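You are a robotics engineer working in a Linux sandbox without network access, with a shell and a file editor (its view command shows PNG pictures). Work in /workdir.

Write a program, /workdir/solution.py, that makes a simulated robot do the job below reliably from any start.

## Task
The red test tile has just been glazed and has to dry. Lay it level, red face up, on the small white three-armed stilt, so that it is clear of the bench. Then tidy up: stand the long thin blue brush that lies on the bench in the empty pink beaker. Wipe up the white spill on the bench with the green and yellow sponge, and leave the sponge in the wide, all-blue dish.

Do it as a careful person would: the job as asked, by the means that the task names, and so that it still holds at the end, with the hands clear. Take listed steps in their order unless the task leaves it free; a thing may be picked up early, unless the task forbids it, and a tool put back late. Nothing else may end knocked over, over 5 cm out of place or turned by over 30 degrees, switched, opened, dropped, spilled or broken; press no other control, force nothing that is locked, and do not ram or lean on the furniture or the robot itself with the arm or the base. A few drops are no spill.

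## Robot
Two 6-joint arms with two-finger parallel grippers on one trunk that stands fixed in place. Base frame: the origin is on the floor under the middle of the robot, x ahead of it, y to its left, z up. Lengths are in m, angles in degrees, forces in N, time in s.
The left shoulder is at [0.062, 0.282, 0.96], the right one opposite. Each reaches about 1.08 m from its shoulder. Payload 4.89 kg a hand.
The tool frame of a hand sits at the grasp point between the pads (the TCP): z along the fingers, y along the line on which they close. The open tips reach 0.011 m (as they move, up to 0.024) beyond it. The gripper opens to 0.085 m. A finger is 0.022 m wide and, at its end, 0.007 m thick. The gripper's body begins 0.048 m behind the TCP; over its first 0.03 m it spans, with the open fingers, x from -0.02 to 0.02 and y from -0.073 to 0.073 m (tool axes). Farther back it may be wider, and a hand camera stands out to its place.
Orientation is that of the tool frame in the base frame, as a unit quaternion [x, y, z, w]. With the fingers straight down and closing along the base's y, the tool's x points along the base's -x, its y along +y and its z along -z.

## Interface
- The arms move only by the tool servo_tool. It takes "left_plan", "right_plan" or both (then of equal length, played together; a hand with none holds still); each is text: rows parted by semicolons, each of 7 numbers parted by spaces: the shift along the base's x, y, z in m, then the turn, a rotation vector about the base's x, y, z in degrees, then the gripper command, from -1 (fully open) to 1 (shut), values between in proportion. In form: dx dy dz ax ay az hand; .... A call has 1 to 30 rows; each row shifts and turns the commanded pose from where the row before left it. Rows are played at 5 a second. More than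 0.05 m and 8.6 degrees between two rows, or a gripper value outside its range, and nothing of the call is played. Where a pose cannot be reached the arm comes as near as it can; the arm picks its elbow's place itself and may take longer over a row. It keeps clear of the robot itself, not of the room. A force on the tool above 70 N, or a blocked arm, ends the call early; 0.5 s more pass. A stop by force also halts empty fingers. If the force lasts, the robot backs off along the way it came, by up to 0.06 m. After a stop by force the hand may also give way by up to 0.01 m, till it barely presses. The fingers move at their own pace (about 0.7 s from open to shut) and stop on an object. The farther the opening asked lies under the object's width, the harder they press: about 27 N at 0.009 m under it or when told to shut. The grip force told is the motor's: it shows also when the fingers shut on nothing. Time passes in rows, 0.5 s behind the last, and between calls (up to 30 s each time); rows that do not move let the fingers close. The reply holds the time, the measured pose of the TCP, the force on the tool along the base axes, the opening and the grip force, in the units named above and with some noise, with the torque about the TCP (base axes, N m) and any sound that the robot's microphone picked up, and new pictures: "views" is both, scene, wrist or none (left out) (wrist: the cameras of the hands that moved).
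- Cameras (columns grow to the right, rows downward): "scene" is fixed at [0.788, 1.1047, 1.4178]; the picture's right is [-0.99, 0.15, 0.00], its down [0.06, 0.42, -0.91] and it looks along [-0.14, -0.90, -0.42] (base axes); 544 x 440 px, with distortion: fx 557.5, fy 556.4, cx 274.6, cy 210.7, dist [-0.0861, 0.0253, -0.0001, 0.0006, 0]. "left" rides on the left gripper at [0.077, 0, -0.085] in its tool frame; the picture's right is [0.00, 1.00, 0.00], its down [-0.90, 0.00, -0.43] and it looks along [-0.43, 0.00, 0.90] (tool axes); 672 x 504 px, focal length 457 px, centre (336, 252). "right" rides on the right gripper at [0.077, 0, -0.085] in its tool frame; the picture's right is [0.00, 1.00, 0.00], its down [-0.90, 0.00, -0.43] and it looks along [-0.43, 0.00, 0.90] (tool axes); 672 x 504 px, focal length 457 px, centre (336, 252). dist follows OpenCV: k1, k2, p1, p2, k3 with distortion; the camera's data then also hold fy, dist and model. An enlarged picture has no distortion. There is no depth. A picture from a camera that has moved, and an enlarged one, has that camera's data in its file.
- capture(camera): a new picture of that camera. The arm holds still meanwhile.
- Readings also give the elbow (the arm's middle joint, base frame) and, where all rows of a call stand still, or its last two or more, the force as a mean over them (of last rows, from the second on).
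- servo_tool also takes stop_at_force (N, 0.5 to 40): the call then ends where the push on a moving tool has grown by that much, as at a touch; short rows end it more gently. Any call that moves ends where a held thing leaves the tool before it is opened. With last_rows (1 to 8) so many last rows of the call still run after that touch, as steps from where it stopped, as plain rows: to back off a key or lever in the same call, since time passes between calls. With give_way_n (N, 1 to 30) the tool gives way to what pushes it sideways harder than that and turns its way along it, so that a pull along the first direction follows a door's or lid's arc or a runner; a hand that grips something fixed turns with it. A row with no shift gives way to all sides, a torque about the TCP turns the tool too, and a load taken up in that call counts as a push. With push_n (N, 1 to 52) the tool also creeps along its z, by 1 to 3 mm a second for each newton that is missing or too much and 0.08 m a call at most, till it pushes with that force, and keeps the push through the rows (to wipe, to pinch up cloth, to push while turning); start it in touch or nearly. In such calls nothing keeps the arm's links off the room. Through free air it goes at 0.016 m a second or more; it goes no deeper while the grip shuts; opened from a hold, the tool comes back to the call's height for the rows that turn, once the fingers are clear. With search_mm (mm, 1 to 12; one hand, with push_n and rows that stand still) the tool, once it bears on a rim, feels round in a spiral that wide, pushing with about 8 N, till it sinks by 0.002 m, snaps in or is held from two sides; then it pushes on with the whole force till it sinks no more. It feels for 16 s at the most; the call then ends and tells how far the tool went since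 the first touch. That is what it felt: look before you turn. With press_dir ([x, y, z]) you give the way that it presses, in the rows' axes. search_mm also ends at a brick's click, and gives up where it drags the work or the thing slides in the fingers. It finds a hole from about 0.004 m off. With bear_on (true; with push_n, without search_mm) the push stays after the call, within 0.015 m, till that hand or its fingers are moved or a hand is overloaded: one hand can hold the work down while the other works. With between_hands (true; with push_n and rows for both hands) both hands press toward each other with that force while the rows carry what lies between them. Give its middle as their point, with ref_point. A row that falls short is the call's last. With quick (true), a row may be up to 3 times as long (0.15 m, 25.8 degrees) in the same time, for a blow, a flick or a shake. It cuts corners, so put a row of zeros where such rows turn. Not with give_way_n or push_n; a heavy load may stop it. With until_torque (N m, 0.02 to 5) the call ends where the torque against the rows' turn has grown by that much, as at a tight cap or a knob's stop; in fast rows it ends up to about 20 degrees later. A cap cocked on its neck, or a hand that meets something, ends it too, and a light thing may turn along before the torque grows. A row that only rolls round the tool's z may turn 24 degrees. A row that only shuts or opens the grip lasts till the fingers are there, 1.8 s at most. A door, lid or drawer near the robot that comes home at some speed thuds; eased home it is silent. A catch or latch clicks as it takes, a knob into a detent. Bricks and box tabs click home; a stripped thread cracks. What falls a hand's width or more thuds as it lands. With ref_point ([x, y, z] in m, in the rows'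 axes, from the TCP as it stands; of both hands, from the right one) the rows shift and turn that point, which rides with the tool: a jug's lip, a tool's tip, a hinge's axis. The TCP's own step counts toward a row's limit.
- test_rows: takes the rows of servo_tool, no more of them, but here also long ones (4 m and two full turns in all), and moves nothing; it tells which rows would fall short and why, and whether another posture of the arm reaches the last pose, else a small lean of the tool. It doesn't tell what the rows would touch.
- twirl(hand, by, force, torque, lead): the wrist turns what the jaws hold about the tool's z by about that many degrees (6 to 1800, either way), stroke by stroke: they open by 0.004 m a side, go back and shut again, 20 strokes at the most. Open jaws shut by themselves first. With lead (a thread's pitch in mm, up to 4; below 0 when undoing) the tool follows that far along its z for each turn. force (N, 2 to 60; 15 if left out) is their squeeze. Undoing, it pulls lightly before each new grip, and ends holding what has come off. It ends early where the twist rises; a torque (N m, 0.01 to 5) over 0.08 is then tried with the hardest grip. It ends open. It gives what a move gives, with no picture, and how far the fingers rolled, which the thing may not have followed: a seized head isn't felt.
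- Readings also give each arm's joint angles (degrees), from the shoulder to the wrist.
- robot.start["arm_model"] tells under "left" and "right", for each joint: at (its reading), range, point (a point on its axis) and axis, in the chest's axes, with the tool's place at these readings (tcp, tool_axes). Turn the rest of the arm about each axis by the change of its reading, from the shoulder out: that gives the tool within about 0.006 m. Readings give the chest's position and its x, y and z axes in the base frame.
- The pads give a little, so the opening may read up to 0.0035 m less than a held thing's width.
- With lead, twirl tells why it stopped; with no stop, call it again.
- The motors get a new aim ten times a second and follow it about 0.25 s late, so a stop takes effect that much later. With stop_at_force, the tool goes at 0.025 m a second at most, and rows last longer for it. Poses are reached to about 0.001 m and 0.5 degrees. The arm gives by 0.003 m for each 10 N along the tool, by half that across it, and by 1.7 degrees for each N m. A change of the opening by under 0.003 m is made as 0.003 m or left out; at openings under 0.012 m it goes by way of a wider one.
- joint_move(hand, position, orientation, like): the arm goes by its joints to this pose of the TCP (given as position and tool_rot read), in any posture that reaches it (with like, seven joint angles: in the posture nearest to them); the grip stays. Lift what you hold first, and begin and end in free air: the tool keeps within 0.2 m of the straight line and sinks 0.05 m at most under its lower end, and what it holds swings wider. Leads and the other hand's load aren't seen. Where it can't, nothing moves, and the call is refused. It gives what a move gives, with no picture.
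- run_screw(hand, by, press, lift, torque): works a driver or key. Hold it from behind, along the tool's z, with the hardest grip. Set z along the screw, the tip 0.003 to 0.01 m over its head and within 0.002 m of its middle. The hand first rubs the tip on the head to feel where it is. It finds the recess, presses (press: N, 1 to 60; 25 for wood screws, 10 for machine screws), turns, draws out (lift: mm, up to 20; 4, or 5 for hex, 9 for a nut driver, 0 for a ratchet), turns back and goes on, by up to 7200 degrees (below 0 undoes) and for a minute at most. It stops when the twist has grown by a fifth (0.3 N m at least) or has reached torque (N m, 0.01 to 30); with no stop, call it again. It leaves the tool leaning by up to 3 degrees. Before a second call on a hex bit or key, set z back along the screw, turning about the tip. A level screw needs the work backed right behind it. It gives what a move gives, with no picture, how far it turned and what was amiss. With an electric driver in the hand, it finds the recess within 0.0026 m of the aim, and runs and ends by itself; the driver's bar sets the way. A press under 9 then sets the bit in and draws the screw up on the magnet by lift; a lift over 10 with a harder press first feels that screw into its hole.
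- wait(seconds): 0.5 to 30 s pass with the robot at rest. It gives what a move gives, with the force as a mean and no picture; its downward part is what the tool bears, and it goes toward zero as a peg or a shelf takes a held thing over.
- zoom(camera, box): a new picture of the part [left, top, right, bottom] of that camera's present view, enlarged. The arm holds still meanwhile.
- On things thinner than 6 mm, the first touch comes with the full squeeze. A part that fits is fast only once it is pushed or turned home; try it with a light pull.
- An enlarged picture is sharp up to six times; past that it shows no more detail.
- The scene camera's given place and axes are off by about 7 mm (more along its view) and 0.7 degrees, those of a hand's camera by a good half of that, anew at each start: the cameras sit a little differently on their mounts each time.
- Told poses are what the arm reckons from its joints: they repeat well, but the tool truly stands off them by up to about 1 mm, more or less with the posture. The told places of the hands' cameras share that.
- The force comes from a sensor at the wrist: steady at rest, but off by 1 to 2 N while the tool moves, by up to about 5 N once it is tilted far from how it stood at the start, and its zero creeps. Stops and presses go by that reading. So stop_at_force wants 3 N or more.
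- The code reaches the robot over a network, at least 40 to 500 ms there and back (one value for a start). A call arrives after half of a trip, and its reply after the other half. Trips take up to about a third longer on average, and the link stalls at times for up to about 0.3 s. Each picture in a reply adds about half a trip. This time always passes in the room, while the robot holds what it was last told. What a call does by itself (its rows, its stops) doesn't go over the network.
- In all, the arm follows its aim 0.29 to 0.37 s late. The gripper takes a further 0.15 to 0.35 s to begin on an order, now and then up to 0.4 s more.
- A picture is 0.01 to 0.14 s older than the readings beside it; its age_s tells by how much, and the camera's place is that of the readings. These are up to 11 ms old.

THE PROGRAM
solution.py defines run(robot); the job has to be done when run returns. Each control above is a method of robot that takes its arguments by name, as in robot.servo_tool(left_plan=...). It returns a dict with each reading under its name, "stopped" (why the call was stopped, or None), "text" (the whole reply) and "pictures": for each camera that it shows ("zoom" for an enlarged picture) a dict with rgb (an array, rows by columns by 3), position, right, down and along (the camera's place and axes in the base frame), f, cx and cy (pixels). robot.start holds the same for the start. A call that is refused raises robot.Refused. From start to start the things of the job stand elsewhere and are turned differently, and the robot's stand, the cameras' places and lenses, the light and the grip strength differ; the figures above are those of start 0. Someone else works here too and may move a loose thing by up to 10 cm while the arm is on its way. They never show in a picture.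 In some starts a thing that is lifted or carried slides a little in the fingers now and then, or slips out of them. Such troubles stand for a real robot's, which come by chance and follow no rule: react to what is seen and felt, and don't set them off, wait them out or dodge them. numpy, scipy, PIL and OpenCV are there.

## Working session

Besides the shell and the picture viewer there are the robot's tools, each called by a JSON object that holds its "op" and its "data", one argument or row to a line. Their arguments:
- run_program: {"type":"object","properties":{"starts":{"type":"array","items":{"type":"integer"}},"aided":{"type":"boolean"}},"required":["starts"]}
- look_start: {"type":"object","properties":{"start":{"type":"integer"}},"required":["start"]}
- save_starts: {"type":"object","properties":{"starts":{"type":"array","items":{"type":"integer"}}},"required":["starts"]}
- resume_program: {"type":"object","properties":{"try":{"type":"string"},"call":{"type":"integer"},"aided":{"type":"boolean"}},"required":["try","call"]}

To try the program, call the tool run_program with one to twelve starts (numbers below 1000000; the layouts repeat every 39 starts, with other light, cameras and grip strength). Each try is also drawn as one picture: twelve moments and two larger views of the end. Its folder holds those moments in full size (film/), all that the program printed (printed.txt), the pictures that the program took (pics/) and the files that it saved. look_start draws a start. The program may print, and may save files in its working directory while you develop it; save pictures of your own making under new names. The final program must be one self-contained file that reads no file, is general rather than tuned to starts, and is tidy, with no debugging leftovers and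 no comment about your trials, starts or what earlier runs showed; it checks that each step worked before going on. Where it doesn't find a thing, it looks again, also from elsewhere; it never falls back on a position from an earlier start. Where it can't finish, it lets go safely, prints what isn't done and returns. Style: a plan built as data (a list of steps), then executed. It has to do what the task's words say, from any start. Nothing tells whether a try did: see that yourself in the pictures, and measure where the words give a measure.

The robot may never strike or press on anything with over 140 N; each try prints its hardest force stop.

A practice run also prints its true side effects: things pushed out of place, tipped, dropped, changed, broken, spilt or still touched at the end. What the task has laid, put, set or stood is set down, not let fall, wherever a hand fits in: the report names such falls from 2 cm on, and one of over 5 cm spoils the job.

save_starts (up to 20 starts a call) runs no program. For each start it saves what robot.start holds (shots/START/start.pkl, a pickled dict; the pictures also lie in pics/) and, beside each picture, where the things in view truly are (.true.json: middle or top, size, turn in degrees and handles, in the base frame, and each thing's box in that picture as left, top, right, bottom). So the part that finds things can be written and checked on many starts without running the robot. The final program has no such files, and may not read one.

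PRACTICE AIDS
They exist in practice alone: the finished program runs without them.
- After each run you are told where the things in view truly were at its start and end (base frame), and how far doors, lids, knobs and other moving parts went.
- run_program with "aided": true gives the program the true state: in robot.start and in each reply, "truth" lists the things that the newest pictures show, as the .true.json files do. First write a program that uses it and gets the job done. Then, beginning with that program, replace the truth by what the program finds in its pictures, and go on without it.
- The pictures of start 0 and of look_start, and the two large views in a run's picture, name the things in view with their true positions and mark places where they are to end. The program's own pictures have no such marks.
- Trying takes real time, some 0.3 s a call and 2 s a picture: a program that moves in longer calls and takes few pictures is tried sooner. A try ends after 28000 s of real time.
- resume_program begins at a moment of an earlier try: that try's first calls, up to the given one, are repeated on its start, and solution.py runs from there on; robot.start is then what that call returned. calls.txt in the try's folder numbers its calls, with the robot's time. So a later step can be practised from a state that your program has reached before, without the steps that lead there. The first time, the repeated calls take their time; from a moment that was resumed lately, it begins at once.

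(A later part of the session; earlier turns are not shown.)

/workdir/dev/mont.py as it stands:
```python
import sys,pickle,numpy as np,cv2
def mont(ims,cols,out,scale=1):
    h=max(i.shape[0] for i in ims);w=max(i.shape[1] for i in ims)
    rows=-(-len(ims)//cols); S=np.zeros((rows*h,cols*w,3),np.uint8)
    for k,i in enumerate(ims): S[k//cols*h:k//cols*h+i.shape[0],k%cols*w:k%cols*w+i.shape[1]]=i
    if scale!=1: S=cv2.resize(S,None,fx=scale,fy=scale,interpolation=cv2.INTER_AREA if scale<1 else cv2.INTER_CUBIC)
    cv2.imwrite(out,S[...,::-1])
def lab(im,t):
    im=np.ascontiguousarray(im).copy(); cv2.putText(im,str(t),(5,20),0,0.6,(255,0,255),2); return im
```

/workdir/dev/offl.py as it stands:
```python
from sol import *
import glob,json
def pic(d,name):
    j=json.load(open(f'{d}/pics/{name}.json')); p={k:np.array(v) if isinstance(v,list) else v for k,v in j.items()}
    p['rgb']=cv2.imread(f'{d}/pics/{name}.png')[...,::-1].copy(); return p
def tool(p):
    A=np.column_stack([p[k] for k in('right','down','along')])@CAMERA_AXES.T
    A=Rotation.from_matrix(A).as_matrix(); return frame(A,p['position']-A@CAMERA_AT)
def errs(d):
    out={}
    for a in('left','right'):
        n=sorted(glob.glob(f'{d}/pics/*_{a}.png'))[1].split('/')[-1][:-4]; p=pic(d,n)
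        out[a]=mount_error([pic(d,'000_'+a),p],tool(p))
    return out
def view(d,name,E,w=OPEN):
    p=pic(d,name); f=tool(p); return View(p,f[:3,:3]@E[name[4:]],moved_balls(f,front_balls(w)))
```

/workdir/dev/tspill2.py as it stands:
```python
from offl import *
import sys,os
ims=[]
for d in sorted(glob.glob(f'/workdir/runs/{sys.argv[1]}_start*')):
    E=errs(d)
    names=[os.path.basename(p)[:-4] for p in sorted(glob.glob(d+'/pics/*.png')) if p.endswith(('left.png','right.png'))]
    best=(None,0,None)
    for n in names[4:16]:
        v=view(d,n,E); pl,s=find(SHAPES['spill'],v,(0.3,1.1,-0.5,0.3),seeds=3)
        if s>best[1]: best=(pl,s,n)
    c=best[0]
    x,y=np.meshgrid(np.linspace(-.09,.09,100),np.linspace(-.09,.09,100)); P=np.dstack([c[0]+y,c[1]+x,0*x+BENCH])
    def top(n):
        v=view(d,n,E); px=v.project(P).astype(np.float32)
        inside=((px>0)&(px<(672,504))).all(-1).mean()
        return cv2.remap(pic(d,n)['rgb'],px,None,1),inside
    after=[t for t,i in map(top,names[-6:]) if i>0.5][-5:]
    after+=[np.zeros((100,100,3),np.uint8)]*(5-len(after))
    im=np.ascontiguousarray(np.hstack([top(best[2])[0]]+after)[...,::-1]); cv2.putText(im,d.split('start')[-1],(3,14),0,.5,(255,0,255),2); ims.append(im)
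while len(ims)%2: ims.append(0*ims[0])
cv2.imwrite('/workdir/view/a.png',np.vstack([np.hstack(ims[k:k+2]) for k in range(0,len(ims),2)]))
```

View /workdir/view/a.png

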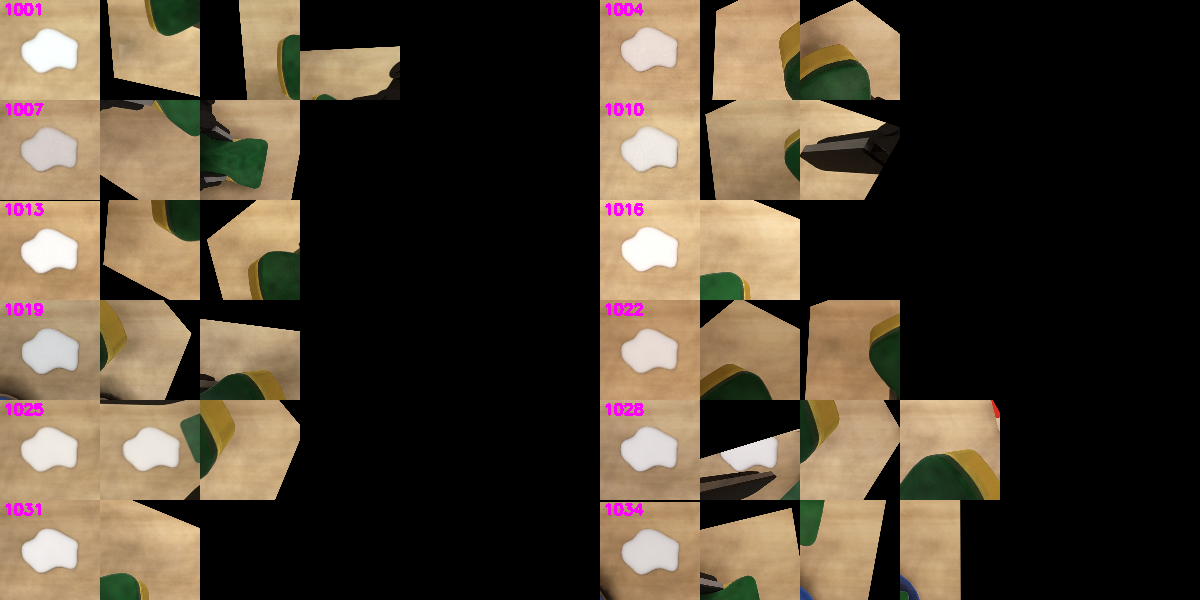

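{"op": "run_program", "data": {
  "starts": [2028,2029,2031,2032,2034,2035,2037,2038,2040,2041,2043,2044]
}}

```text
start 2028: the program ran to its end; ended at 439 s after 206 calls; force stops 0; side effects: none; picture: runs/047_start2028/film.png
truly, at the start (base frame, m): glaze test tile middle [0.669, 0.079, 0.884], turned -122.0 degrees; kiln stilt middle [0.834, 0.019, 0.884], turned 128.0 degrees; underglaze brush middle [0.853, 0.349, 0.884], turned -7.0 degrees; bisque beaker middle [0.732, 0.555, 0.932], turned -137.0 degrees; sponge middle [0.947, 0.136, 0.897]; stoneware dish middle [0.89, -0.378, 0.895], turned -172.0 degrees; powdered enamel plaque middle [0.714, 0.28, 0.882], turned -80.0 degrees
truly, at the end (base frame, m): glaze test tile middle [0.838, 0.013, 0.892], turned -135.0 degrees; kiln stilt middle [0.834, 0.019, 0.884], turned 128.0 degrees; underglaze brush middle [0.758, 0.552, 0.974], turned -13.0 degrees; bisque beaker middle [0.732, 0.555, 0.932], turned -137.0 degrees; sponge middle [0.891, -0.377, 0.907]; stoneware dish middle [0.89, -0.378, 0.895], turned -172.0 degrees
truly, parts that move: clay extruder ram slides from 0 (shut) to 75 (open) mm: -0 at the start, -0 to -0 on the way, -0 at the end; clay bench stamps drawer slides from 0 (shut) to 317 (open) mm: 0 at the start, 0 to 0 on the way, 0 at the end; clay extruder lever turns from 0 (shut) to 70 (open) degrees: -0 at the start, -0 to -0 on the way, -0 at the end; tile press lever turns from 0 (shut) to 70 (open) degrees: -0 at the start, -0 to -0 on the way, -0 at the end; tile press ram slides from 0 (shut) to 60 (open) mm: -0 at the start, -0 to -0 on the way, -0 at the end; banding wheel top turns from 0 (shut) to 360 (open) degrees: -0 at the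 start, -0 to -0 on the way, -0 at the end; clay bench cloths drawer slides from 0 (shut) to 317 (open) mm: 0 at the start, 0 to 0 on the way, 0 at the end; clay bench tools drawer slides from 0 (shut) to 317 (open) mm: 0 at the start, 0 to 0 on the way, 0 at the end

start 2029: the program ran to its end; ended at 353 s after 225 calls; force stops 0; side effects: none; picture: runs/047_start2029/film.png
truly, at the start (base frame, m): glaze test tile middle [0.654, 0.121, 0.884], turned 99.0 degrees; kiln stilt middle [0.636, -0.028, 0.884], turned 3.0 degrees; underglaze brush middle [0.802, 0.257, 0.884], turned 137.0 degrees; bisque beaker middle [0.724, 0.517, 0.932], turned -25.0 degrees; sponge middle [0.907, -0.007, 0.896]; stoneware dish middle [0.853, -0.442, 0.895], turned 115.0 degrees
truly, at the end (base frame, m): glaze test tile middle [0.629, -0.03, 0.892], turned 104.0 degrees; kiln stilt middle [0.637, -0.028, 0.884], turned 3.0 degrees; underglaze brush middle [0.736, 0.54, 0.973], turned 59.0 degrees; bisque beaker middle [0.724, 0.517, 0.932], turned -25.0 degrees; sponge middle [0.853, -0.441, 0.907]; stoneware dish middle [0.853, -0.442, 0.895], turned 115.0 degrees; clay slug middle [0.63, -0.5, 0.902], turned -90.0 degrees
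truly, parts that move: clay extruder ram slides from 0 (shut) to 75 (open) mm: -0 at the start, -0 to -0 on the way, -0 at the end; clay extruder lever turns from 0 (shut) to 70 (open) degrees: -0 at the start, -0 to -0 on the way, -0 at the end; tile press lever turns from 0 (shut) to 70 (open) degrees: -0 at the start, -0 to -0 on the way, -0 at the end; clay bench stamps drawer slides from 0 (shut) to 317 (open) mm: 0 at the start, 0 to 0 on the way, 0 at the end; tile press ram slides from 0 (shut) to 60 (open) mm: -0 at the start, -0 to -0 on the way, -0 at the end; pug mill lid turns from 0 (shut) to 100 (open) degrees: -0 at the start, -0 to -0 on the way, -0 at the end; banding wheel top turns from 0 (shut) to 360 (open) degrees: -0 at the start, -0 to -0 on the way, -0 at the end; pug mill power switch turns from 0 (shut) to 50 (open) degrees: -0 at the start, -0 to -0 on the way, -0 at the end

start 2031: the program ran to its end; ended at 287 s after 165 calls; force stops 0; side effects: none; picture: runs/047_start2031/film.png
truly, at the start (base frame, m): glaze test tile middle [0.645, -0.042, 0.884], turned -82.0 degrees; kiln stilt middle [0.818, -0.004, 0.884], turned -77.0 degrees; underglaze brush middle [0.755, 0.117, 0.884], turned -81.0 degrees; bisque beaker middle [0.616, 0.478, 0.932], turned -90.0 degrees; sponge middle [0.876, 0.155, 0.896]; stoneware dish middle [0.845, -0.433, 0.895], turned 43.0 degrees
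truly, at the end (base frame, m): glaze test tile middle [0.817, 0.002, 0.892], turned 0.0 degrees; kiln stilt middle [0.818, -0.004, 0.884], turned -77.0 degrees; underglaze brush middle [0.6, 0.498, 0.974], turned 121.0 degrees; bisque beaker middle [0.616, 0.478, 0.932], turned -90.0 degrees; sponge middle [0.848, -0.434, 0.907]; stoneware dish middle [0.845, -0.433, 0.895], turned 43.0 degrees; clay slug middle [0.63, -0.55, 0.902], turned -90.0 degrees
truly, parts that move: clay extruder ram slides from 0 (shut) to 75 (open) mm: -0 at the start, -0 to -0 on the way, -0 at the end; clay extruder lever turns from 0 (shut) to 70 (open) degrees: -0 at the start, -0 to -0 on the way, -0 at the end; clay bench stamps drawer slides from 0 (shut) to 317 (open) mm: 0 at the start, 0 to 0 on the way, 0 at the end; tile press lever turns from 0 (shut) to 70 (open) degrees: -0 at the start, -0 to -0 on the way, -0 at the end; tile press ram slides from 0 (shut) to 60 (open) mm: -0 at the start, -0 to -0 on the way, -0 at the end; clay bench cloths drawer slides from 0 (shut) to 317 (open) mm: 0 at the start, 0 to 0 on the way, 0 at the end; banding wheel top turns from 0 (shut) to 360 (open) degrees: -0 at the start, -0 to -0 on the way, -0 at the end; clay bench sponges drawer slides from 0 (shut) to 317 (open) mm: 0 at the start, 0 to 0 on the way, 0 at the end

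start 2032: the program ran to its end; ended at 346 s after 203 calls; force stops 0; side effects: none; picture: runs/047_start2032/film.png
truly, at the start (base frame, m): glaze test tile middle [0.749, -0.075, 0.884], turned 127.0 degrees; kiln stilt middle [0.681, 0.021, 0.884], turned -27.0 degrees; underglaze brush middle [0.887, 0.161, 0.884], turned -162.0 degrees; bisque beaker middle [0.919, 0.459, 0.932], turned -156.0 degrees; sponge middle [0.903, -0.106, 0.896]; stoneware dish middle [0.918, -0.302, 0.895], turned 94.0 degrees; underglaze pan middle [0.779, -0.38, 0.89], turned -90.0 degrees
truly, at the end (base frame, m): glaze test tile middle [0.674, 0.025, 0.892], turned 120.0 degrees; underglaze brush middle [0.93, 0.483, 0.973], turned 71.0 degrees; bisque beaker middle [0.919, 0.459, 0.932], turned -156.0 degrees; sponge middle [0.917, -0.305, 0.907]; stoneware dish middle [0.918, -0.302, 0.895], turned 94.0 degrees
truly, parts that move: clay extruder ram slides from 0 (shut) to 75 (open) mm: -0 at the start, -0 to -0 on the way, -0 at the end; clay bench stamps drawer slides from 0 (shut) to 317 (open) mm: 0 at the start, 0 to 0 on the way, 0 at the end; clay extruder lever turns from 0 (shut) to 70 (open) degrees: -0 at the start, -0 to -0 on the way, -0 at the end; tile press lever turns from 0 (shut) to 70 (open) degrees: -0 at the start, -0 to -0 on the way, -0 at the end; tile press ram slides from 0 (shut) to 60 (open) mm: -0 at the start, -0 to -0 on the way, -0 at the end; pug mill lid turns from 0 (shut) to 100 (open) degrees: -0 at the start, -0 to -0 on the way, -0 at the end; clay bench cloths drawer slides from 0 (shut) to 317 (open) mm: 0 at the start, 0 to 0 on the way, 0 at the end; banding wheel top turns from 0 (shut) to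 360 (open) degrees: -0 at the start, -0 to -0 on the way, -0 at the end

start 2034: the program ran to its end; ended at 344 s after 232 calls; force stops 0; side effects: none; picture: runs/047_start2034/film.png
truly, at the start (base frame, m): glaze test tile middle [0.646, -0.005, 0.884], turned -108.0 degrees; kiln stilt middle [0.773, 0.149, 0.884], turned -58.0 degrees; underglaze brush middle [0.869, 0.083, 0.884], turned 85.0 degrees; bisque beaker middle [0.77, 0.503, 0.932], turned -99.0 degrees; sponge middle [0.969, 0.009, 0.896]; stoneware dish middle [0.887, -0.28, 0.895], turned -164.0 degrees; powdered enamel plaque middle [0.697, 0.23, 0.882], turned -80.0 degrees
truly, at the end (base frame, m): glaze test tile middle [0.771, 0.156, 0.892], turned -150.0 degrees; kiln stilt middle [0.773, 0.15, 0.884], turned -58.0 degrees; underglaze brush middle [0.791, 0.518, 0.972], turned 36.0 degrees; bisque beaker middle [0.77, 0.503, 0.932], turned -99.0 degrees; sponge middle [0.887, -0.278, 0.907]; stoneware dish middle [0.887, -0.28, 0.895], turned -164.0 degrees; clay slug middle [0.63, -0.5, 0.902], turned -90.0 degrees
truly, parts that move: clay extruder ram slides from 0 (shut) to 75 (open) mm: -0 at the start, -0 to -0 on the way, -0 at the end; clay extruder lever turns from 0 (shut) to 70 (open) degrees: -0 at the start, -0 to -0 on the way, -0 at the end; clay bench stamps drawer slides from 0 (shut) to 317 (open) mm: 0 at the start, 0 to 0 on the way, 0 at the end; tile press lever turns from 0 (shut) to 70 (open) degrees: -0 at the start, -0 to -0 on the way, -0 at the end; tile press ram slides from 0 (shut) to 60 (open) mm: -0 at the start, -0 to -0 on the way, -0 at the end; pug mill lid turns from 0 (shut) to 100 (open) degrees: -0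 at the start, -0 to -0 on the way, -0 at the end; banding wheel top turns from 0 (shut) to 360 (open) degrees: -0 at the start, -0 to -0 on the way, -0 at the end; clay bench sponges drawer slides from 0 (shut) to 317 (open) mm: 0 at the start, 0 to 0 on the way, 0 at the end

start 2035: the program ran to its end; ended at 342 s after 193 calls; force stops 0; side effects: none; picture: runs/047_start2035/film.png
truly, at the start (base frame, m): glaze test tile middle [0.825, -0.012, 0.884], turned -108.0 degrees; kiln stilt middle [0.623, 0.041, 0.884], turned 67.0 degrees; underglaze brush middle [0.86, 0.189, 0.884], turned -120.0 degrees; bisque beaker middle [0.918, 0.481, 0.932], turned -67.0 degrees; sponge middle [1.025, 0.009, 0.896]; stoneware dish middle [0.849, -0.458, 0.895], turned 11.0 degrees
truly, at the end (base frame, m): glaze test tile middle [0.621, 0.035, 0.892], turned -105.0 degrees; kiln stilt middle [0.623, 0.041, 0.884], turned 67.0 degrees; underglaze brush middle [0.932, 0.503, 0.973], turned 46.0 degrees; bisque beaker middle [0.918, 0.481, 0.932], turned -67.0 degrees; sponge middle [0.849, -0.458, 0.907]; stoneware dish middle [0.849, -0.458, 0.895], turned 11.0 degrees
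truly, parts that move: clay extruder ram slides from 0 (shut) to 75 (open) mm: -0 at the start, -0 to -0 on the way, -0 at the end; clay bench stamps drawer slides from 0 (shut) to 317 (open) mm: 0 at the start, 0 to 0 on the way, 0 at the end; clay extruder lever turns from 0 (shut) to 70 (open) degrees: -0 at the start, -0 to -0 on the way, -0 at the end; tile press lever turns from 0 (shut) to 70 (open) degrees: -0 at the start, -0 to -0 on the way, -0 at the end; tile press ram slides from 0 (shut) to 60 (open) mm: -0 at the start, -0 to -0 on the way, -0 at the end; pug mill lid turns from 0 (shut) to 100 (open) degrees: -0 at the start, -0 to -0 on the way, -0 at the end; banding wheel top turns from 0 (shut) to 360 (open) degrees: -0 at the start, -0 to -0 on the way, -0 at the end; clay bench cloths drawer slides from 0 (shut) to 317 (open) mm: 0 at the start, 0 to 0 on the way, 0 at the end

start 2037: the program ran to its end; ended at 316 s after 187 calls; force stops 0; side effects: none; picture: runs/047_start2037/film.png
truly, at the start (base frame, m): glaze test tile middle [0.587, -0.109, 0.884], turned 137.0 degrees; kiln stilt middle [0.636, 0.025, 0.884], turned 90.0 degrees; underglaze brush middle [0.783, 0.13, 0.884], turned 66.0 degrees; bisque beaker middle [0.726, 0.394, 0.932], turned 89.0 degrees; sponge middle [0.829, -0.097, 0.896]; stoneware dish middle [0.85, -0.418, 0.895], turned -150.0 degrees
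truly, at the end (base frame, m): glaze test tile middle [0.637, 0.017, 0.892], turned 120.0 degrees; kiln stilt middle [0.636, 0.024, 0.884], turned 90.0 degrees; underglaze brush middle [0.749, 0.405, 0.973], turned 19.0 degrees; bisque beaker middle [0.726, 0.394, 0.932], turned 89.0 degrees; sponge middle [0.85, -0.417, 0.907]; stoneware dish middle [0.85, -0.418, 0.895], turned -150.0 degrees; clay slug middle [0.63, -0.55, 0.902], turned -90.0 degrees
truly, parts that move: clay extruder ram slides from 0 (shut) to 75 (open) mm: -0 at the start, -0 to -0 on the way, -0 at the end; clay extruder lever turns from 0 (shut) to 70 (open) degrees: -0 at the start, -0 to -0 on the way, -0 at the end; clay bench stamps drawer slides from 0 (shut) to 317 (open) mm: 0 at the start, 0 to 0 on the way, 0 at the end; tile press lever turns from 0 (shut) to 70 (open) degrees: -0 at the start, -0 to -0 on the way, -0 at the end; tile press ram slides from 0 (shut) to 60 (open) mm: -0 at the start, -0 to -0 on the way, -0 at the end; pug mill lid turns from 0 (shut) to 100 (open) degrees: -0 at the start, -0 to -0 on the way, -0 at the end; clay bench cloths drawer slides from 0 (shut) to 317 (open) mm: 0 at the start, 0 to 0 on the way, 0 at the end; banding wheel top turns from 0 (shut) to 360 (open) degrees: -0 at the start, -0 to -0 on the way, -0 at the end

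start 2038: the program ran to its end; ended at 352 s after 197 calls; force stops 0; side effects: none; picture: runs/047_start2038/film.png
truly, at the start (base frame, m): glaze test tile middle [0.588, 0.113, 0.884], turned -89.0 degrees; kiln stilt middle [0.651, 0.292, 0.884], turned -162.0 degrees; underglaze brush middle [0.775, 0.265, 0.884], turned -57.0 degrees; bisque beaker middle [0.544, 0.515, 0.932], turned 60.0 degrees; sponge middle [0.842, 0.111, 0.896]; stoneware dish middle [0.791, -0.391, 0.895], turned -129.0 degrees; underglaze pan middle [0.61, -0.304, 0.89], turned -90.0 degrees; powdered enamel plaque middle [0.58, 0.256, 0.882], turned -80.0 degrees
truly, at the end (base frame, m): glaze test tile middle [0.659, 0.293, 0.892], turned 14.0 degrees; kiln stilt middle [0.651, 0.292, 0.884], turned -162.0 degrees; underglaze brush middle [0.552, 0.49, 0.972], turned -72.0 degrees; bisque beaker middle [0.544, 0.515, 0.932], turned 60.0 degrees; sponge middle [0.791, -0.391, 0.907]; stoneware dish middle [0.791, -0.391, 0.895], turned -129.0 degrees; clay slug middle [0.58, -0.5, 0.902], turned -90.0 degrees
truly, parts that move: clay extruder ram slides from 0 (shut) to 75 (open) mm: -0 at the start, -0 to -0 on the way, -0 at the end; clay extruder lever turns from 0 (shut) to 70 (open) degrees: -0 at the start, -0 to -0 on the way, -0 at the end; tile press lever turns from 0 (shut) to 70 (open) degrees: -0 at the start, -0 to -0 on the way, -0 at the end; clay bench stamps drawer slides from 0 (shut) to 317 (open) mm: 0 at the start, 0 to 0 on the way, 0 at the end; tile press ram slides from 0 (shut) to 60 (open) mm: -0 at the start, -0 to -0 on the way, -0 at the end; pug mill lid turns from 0 (shut) to 100 (open) degrees: -0 at the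 start, -0 to -0 on the way, -0 at the end; banding wheel top turns from 0 (shut) to 360 (open) degrees: -0 at the start, -0 to -0 on the way, -0 at the end; pug mill power switch turns from 0 (shut) to 50 (open) degrees: -0 at the start, -0 to -0 on the way, -0 at the end

start 2040: the program ran to its end; ended at 427 s after 232 calls; force stops 0; side effects: none; picture: runs/047_start2040/film.png
truly, at the start (base frame, m): glaze test tile middle [0.785, -0.08, 0.884], turned -7.0 degrees; kiln stilt middle [0.701, -0.01, 0.884], turned 169.0 degrees; underglaze brush middle [0.97, 0.139, 0.884], turned -92.0 degrees; bisque beaker middle [0.809, 0.404, 0.932], turned 95.0 degrees; sponge middle [0.86, 0.078, 0.896]; stoneware dish middle [0.878, -0.417, 0.895], turned -71.0 degrees
truly, at the end (base frame, m): glaze test tile middle [0.709, -0.01, 0.892], turned 0.0 degrees; underglaze brush middle [0.811, 0.378, 0.973], turned -90.0 degrees; bisque beaker middle [0.809, 0.404, 0.932], turned 95.0 degrees; sponge middle [0.88, -0.417, 0.907]; stoneware dish middle [0.878, -0.417, 0.895], turned -71.0 degrees
truly, parts that move: clay extruder ram slides from 0 (shut) to 75 (open) mm: -0 at the start, -0 to -0 on the way, -0 at the end; clay bench stamps drawer slides from 0 (shut) to 317 (open) mm: 0 at the start, 0 to 0 on the way, 0 at the end; clay extruder lever turns from 0 (shut) to 70 (open) degrees: -0 at the start, -0 to -0 on the way, -0 at the end; tile press lever turns from 0 (shut) to 70 (open) degrees: -0 at the start, -0 to -0 on the way, -0 at the end; tile press ram slides from 0 (shut) to 60 (open) mm: -0 at the start, -0 to -0 on the way, -0 at the end; clay bench cloths drawer slides from 0 (shut) to 317 (open) mm: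 0 at the start, 0 to 0 on the way, 0 at the end; banding wheel top turns from 0 (shut) to 360 (open) degrees: -0 at the start, -0 to -0 on the way, -0 at the end; pug mill lid turns from 0 (shut) to 100 (open) degrees: -0 at the start, -0 to -0 on the way, -0 at the end

start 2041: the program ran to its end; ended at 285 s after 191 calls; force stops 0; side effects: none; picture: runs/047_start2041/film.png
truly, at the start (base frame, m): glaze test tile middle [0.72, -0.049, 0.884], turned 175.0 degrees; kiln stilt middle [0.561, -0.008, 0.884], turned -44.0 degrees; underglaze brush middle [0.673, 0.069, 0.884], turned 178.0 degrees; bisque beaker middle [0.762, 0.247, 0.932], turned 19.0 degrees; sponge middle [0.909, 0.0, 0.896]; stoneware dish middle [0.792, -0.37, 0.895], turned -90.0 degrees; underglaze pan middle [0.662, -0.33, 0.89], turned -90.0 degrees; powdered enamel plaque middle [0.632, 0.23, 0.882], turned -80.0 degrees; clay slug middle [0.58, -0.5, 0.902], turned -90.0 degrees; clay extruder lever middle [0.951, -0.172, 1.328], turned to -0.0 degrees (shut 0.0, open 70.0)
truly, at the end (base frame, m): glaze test tile middle [0.556, -0.003, 0.892], turned 165.0 degrees; kiln stilt middle [0.561, -0.008, 0.884], turned -44.0 degrees; underglaze brush middle [0.769, 0.271, 0.973], turned 74.0 degrees; bisque beaker middle [0.762, 0.247, 0.932], turned 19.0 degrees; sponge middle [0.79, -0.369, 0.907]; stoneware dish middle [0.792, -0.37, 0.895], turned -90.0 degrees; clay slug middle [0.58, -0.5, 0.902], turned -90.0 degrees
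truly, parts that move: clay extruder lever turns from 0 (shut) to 70 (open) degrees: -0 at the start, -0 to -0 on the way, -0 at the end; clay extruder ram slides from 0 (shut) to 75 (open) mm: -0 at the start, -0 to -0 on the way, -0 at the end; tile press lever turns from 0 (shut) to 70 (open) degrees: -0 at the start, -0 to -0 on the way, -0 at the end; clay bench stamps drawer slides from 0 (shut) to 317 (open) mm: 0 at the start, 0 to 0 on the way, 0 at the end; tile press ram slides from 0 (shut) to 60 (open) mm: -0 at the start, -0 to -0 on the way, -0 at the end; pug mill lid turns from 0 (shut) to 100 (open) degrees: -0 at the start, -0 to -0 on the way, -0 at the end; banding wheel top turns from 0 (shut) to 360 (open) degrees: -0 at the start, -0 to -0 on the way, -0 at the end; clay bench cloths drawer slides from 0 (shut) to 317 (open) mm: 0 at the start, 0 to 0 on the way, 0 at the end

start 2043: the program ran to its end; ended at 577 s after 307 calls; force stops 0; side effects: none; picture: runs/047_start2043/film.png
truly, at the start (base frame, m): glaze test tile middle [0.792, 0.125, 0.884], turned -100.0 degrees; kiln stilt middle [0.586, 0.06, 0.884], turned -173.0 degrees; underglaze brush middle [0.831, 0.299, 0.884], turned 86.0 degrees; bisque beaker middle [0.605, 0.46, 0.932], turned -94.0 degrees; sponge middle [0.695, 0.132, 0.896]; stoneware dish middle [0.842, -0.364, 0.895], turned 142.0 degrees; powdered enamel plaque middle [0.663, 0.28, 0.882], turned -80.0 degrees
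truly, at the end (base frame, m): glaze test tile middle [0.593, 0.061, 0.892], turned -105.0 degrees; underglaze brush middle [0.588, 0.48, 0.973], turned 122.0 degrees; bisque beaker middle [0.605, 0.46, 0.932], turned -94.0 degrees; sponge middle [0.84, -0.363, 0.907]; stoneware dish middle [0.842, -0.364, 0.895], turned 142.0 degrees; clay slug middle [0.63, -0.45, 0.902], turned -90.0 degrees
truly, parts that move: clay extruder ram slides from 0 (shut) to 75 (open) mm: -0 at the start, -0 to -0 on the way, -0 at the end; clay extruder lever turns from 0 (shut) to 70 (open) degrees: -0 at the start, -0 to -0 on the way, -0 at the end; clay bench stamps drawer slides from 0 (shut) to 317 (open) mm: 0 at the start, 0 to 0 on the way, 0 at the end; tile press lever turns from 0 (shut) to 70 (open) degrees: -0 at the start, -0 to -0 on the way, -0 at the end; tile press ram slides from 0 (shut) to 60 (open) mm: -0 at the start, -0 to -0 on the way, -0 at the end; pug mill lid turns from 0 (shut) to 100 (open) degrees: -0 at the start, -0 to -0 on the way, -0 at the end; banding wheel top turns from 0 (shut) to 360 (open) degrees: -0 at the start, -0 to -0 on the way, -0 at the end; clay bench tests drawer slides from 0 (shut) to 317 (open) mm: 0 at the start, 0 to 0 on the way, 0 at the end
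Trouble: the left hand did not get to its pose (stopped in row 6 (left hand): the held thing left the tool; the commanded pose is now the measured one).
Trouble: the left hand did not get to its pose (stopped in row 6 (left hand): the held thing left the tool; the commanded pose is now the measured one).
Trouble: the left hand did not get to its pose (stopped in row 6 (left hand): the held thing left the tool; the commanded pose is now the measured one).
Trouble: the right hand did not get to its pose (stopped in row 3 (right hand): the held thing left the tool; the commanded pose is now the measured one).
Trouble: the left hand did not get to its pose (stopped in row 2 (left hand): the held thing left the tool; the commanded pose is now the measured one).

start 2044: the program ran to its end; ended at 354 s after 226 calls; force stops 0; side effects: none; picture: runs/047_start2044/film.png
truly, at the start (base frame, m): glaze test tile middle [0.663, -0.057, 0.884], turned -42.0 degrees; kiln stilt middle [0.868, 0.28, 0.884], turned 51.0 degrees; underglaze brush middle [0.844, 0.138, 0.884], turned -63.0 degrees; bisque beaker middle [0.798, 0.426, 0.932], turned -1.0 degrees; sponge middle [0.895, -0.034, 0.896]; stoneware dish middle [0.846, -0.36, 0.895], turned -151.0 degrees; powdered enamel plaque middle [0.671, 0.23, 0.882], turned -80.0 degrees
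truly, at the end (base frame, m): glaze test tile middle [0.865, 0.274, 0.892], turned -60.0 degrees; kiln stilt middle [0.868, 0.28, 0.884], turned 51.0 degrees; underglaze brush middle [0.798, 0.4, 0.972], turned -87.0 degrees; bisque beaker middle [0.798, 0.426, 0.932], turned -1.0 degrees; sponge middle [0.846, -0.361, 0.907]; stoneware dish middle [0.846, -0.36, 0.895], turned -151.0 degrees; clay slug middle [0.63, -0.5, 0.902], turned -90.0 degrees
truly, parts that move: clay extruder ram slides from 0 (shut) to 75 (open) mm: -0 at the start, -0 to -0 on the way, -0 at the end; clay extruder lever turns from 0 (shut) to 70 (open) degrees: -0 at the start, -0 to -0 on the way, -0 at the end; clay bench stamps drawer slides from 0 (shut) to 317 (open) mm: 0 at the start, 0 to 0 on the way, 0 at the end; tile press lever turns from 0 (shut) to 70 (open) degrees: -0 at the start, -0 to -0 on the way, -0 at the end; tile press ram slides from 0 (shut) to 60 (open) mm: -0 at the start, -0 to -0 on the way, -0 at the end; banding wheel top turns from 0 (shut) to 360 (open) degrees: -0 at the start, -0 to -0 on the way, -0 at the end; clay bench sponges drawer slides from 0 (shut) to 317 (open) mm: 0 at the start, 0 to 0 on the way, 0 at the end; clay bench cloths drawer slides from 0 (shut) to 317 (open) mm: 0 at the start, 0 to 0 on the way, 0 at the end
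```

```bash
cd /workdir/dev; python tspill2.py 047; head -5 ../runs/047_start2043/calls.txt | cut -c1-300; grep -n -i "left the tool" ../runs/047_start2043/calls.txt | cut -c1-260; for d in ../runs/04[67]_start*/; do echo $d $(grep -c -i "left the tool" $d/calls.txt); done; cat pics.py
```

```text
1 2.9 s servo_tool
2 4.9 s servo_tool
3 6.3 s wait
4 6.7 s capture
5 9.8 s servo_tool
../runs/046_start1001/ 0
../runs/046_start1004/ 0
../runs/046_start1007/ 0
../runs/046_start1010/ 0
../runs/046_start1013/ 0
../runs/046_start1016/ 0
../runs/046_start1019/ 0
../runs/046_start1022/ 0
../runs/046_start1025/ 0
../runs/046_start1028/ 0
../runs/046_start1031/ 0
../runs/046_start1034/ 0
../runs/047_start2028/ 0
../runs/047_start2029/ 0
../runs/047_start2031/ 0
../runs/047_start2032/ 0
../runs/047_start2034/ 0
../runs/047_start2035/ 0
../runs/047_start2037/ 0
../runs/047_start2038/ 0
../runs/047_start2040/ 0
../runs/047_start2041/ 0
../runs/047_start2043/ 0
../runs/047_start2044/ 0
import sys,glob,cv2,numpy as np,json
from mont import *
d=glob.glob(f'/workdir/runs/*{sys.argv[1]}')[-1]; lo,hi=int(sys.argv[2]),int(sys.argv[3])
fs=[f for f in sorted(glob.glob(d+'/pics/*.png')) if lo<=int(f.split('/')[-1][:3])<=hi and 'zoom' not in f]
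ims=[lab(cv2.resize(cv2.imread(f)[...,::-1],(672,504)),f.split('/')[-1][:-4]) for f in fs]
cols=int(sys.argv[4]) if sys.argv[4:] else 4
mont(ims,cols,'/workdir/view/rec.png',min(1,2/cols))
```

View /workdir/view/a.png

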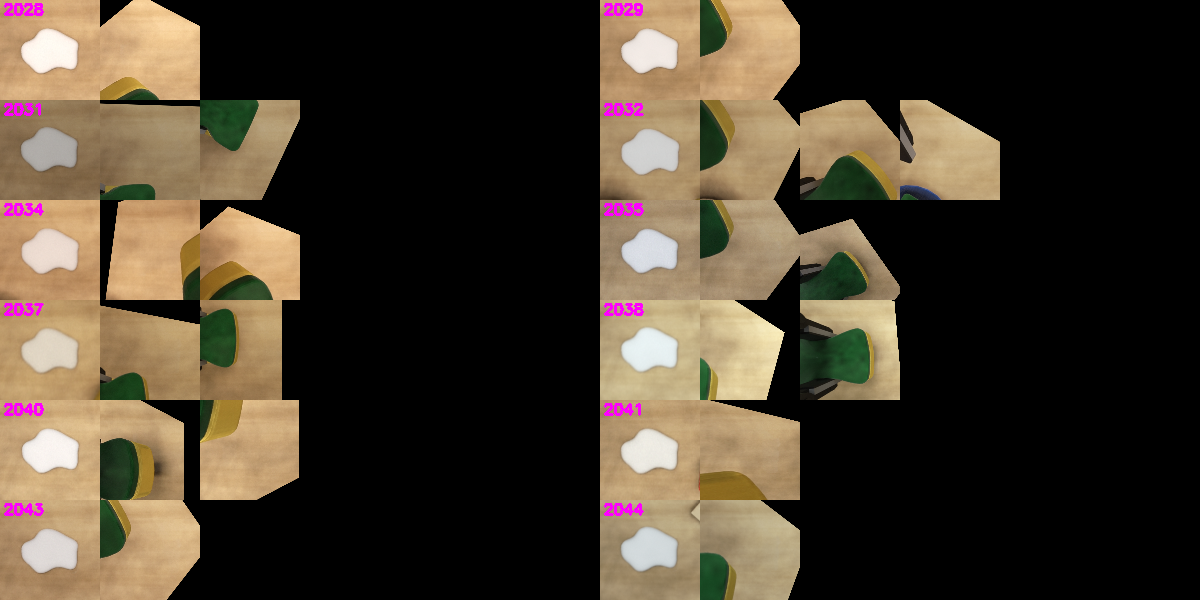

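View /workdir/runs/047_start2043/film.png

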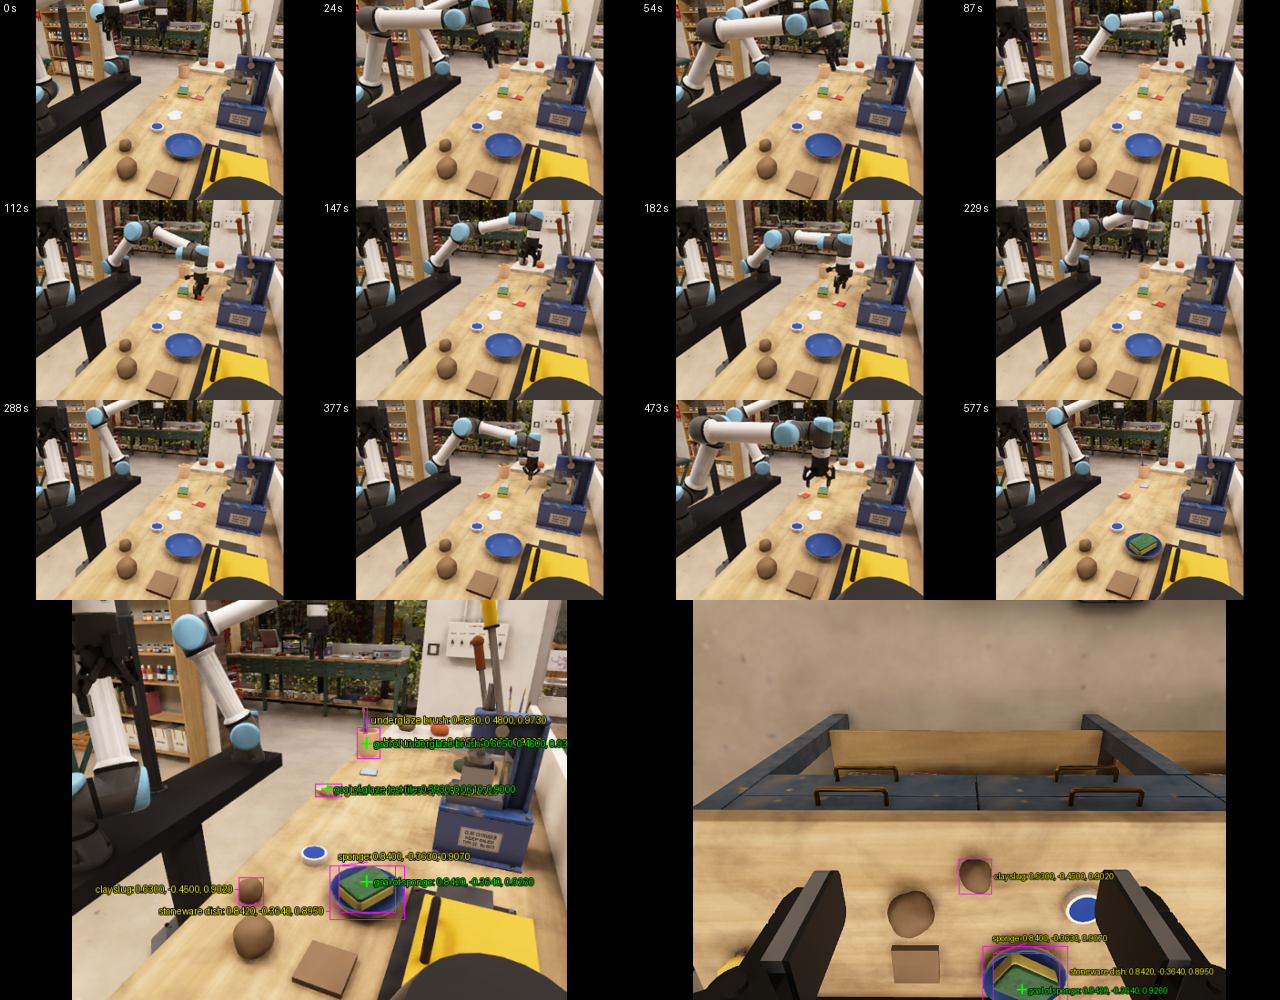

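```bash
cd /workdir/dev; cat > t2043.py <<'E'
from offl import *
import os
d='/workdir/runs/047_start2043'
fs=[f for f in sorted(glob.glob(d+'/pics/*.png')) if f.endswith(('left.png','right.png'))][11:46]
ims=[]
for f in fs:
    im=cv2.resize(cv2.imread(f),(184,138),interpolation=cv2.INTER_AREA); cv2.putText(im,os.path.basename(f)[:5],(3,14),0,.5,(255,0,255),2); ims.append(im)
while len(ims)%7: ims.append(0*ims[0])
cv2.imwrite('/workdir/view/a.png',np.vstack([np.hstack(ims[k:k+7]) for k in range(0,len(ims),7)]))
E
python t2043.py; cmp /workdir/solution.py /workdir/runs/047_start2043/solution.py && echo same
```

```text
same
```

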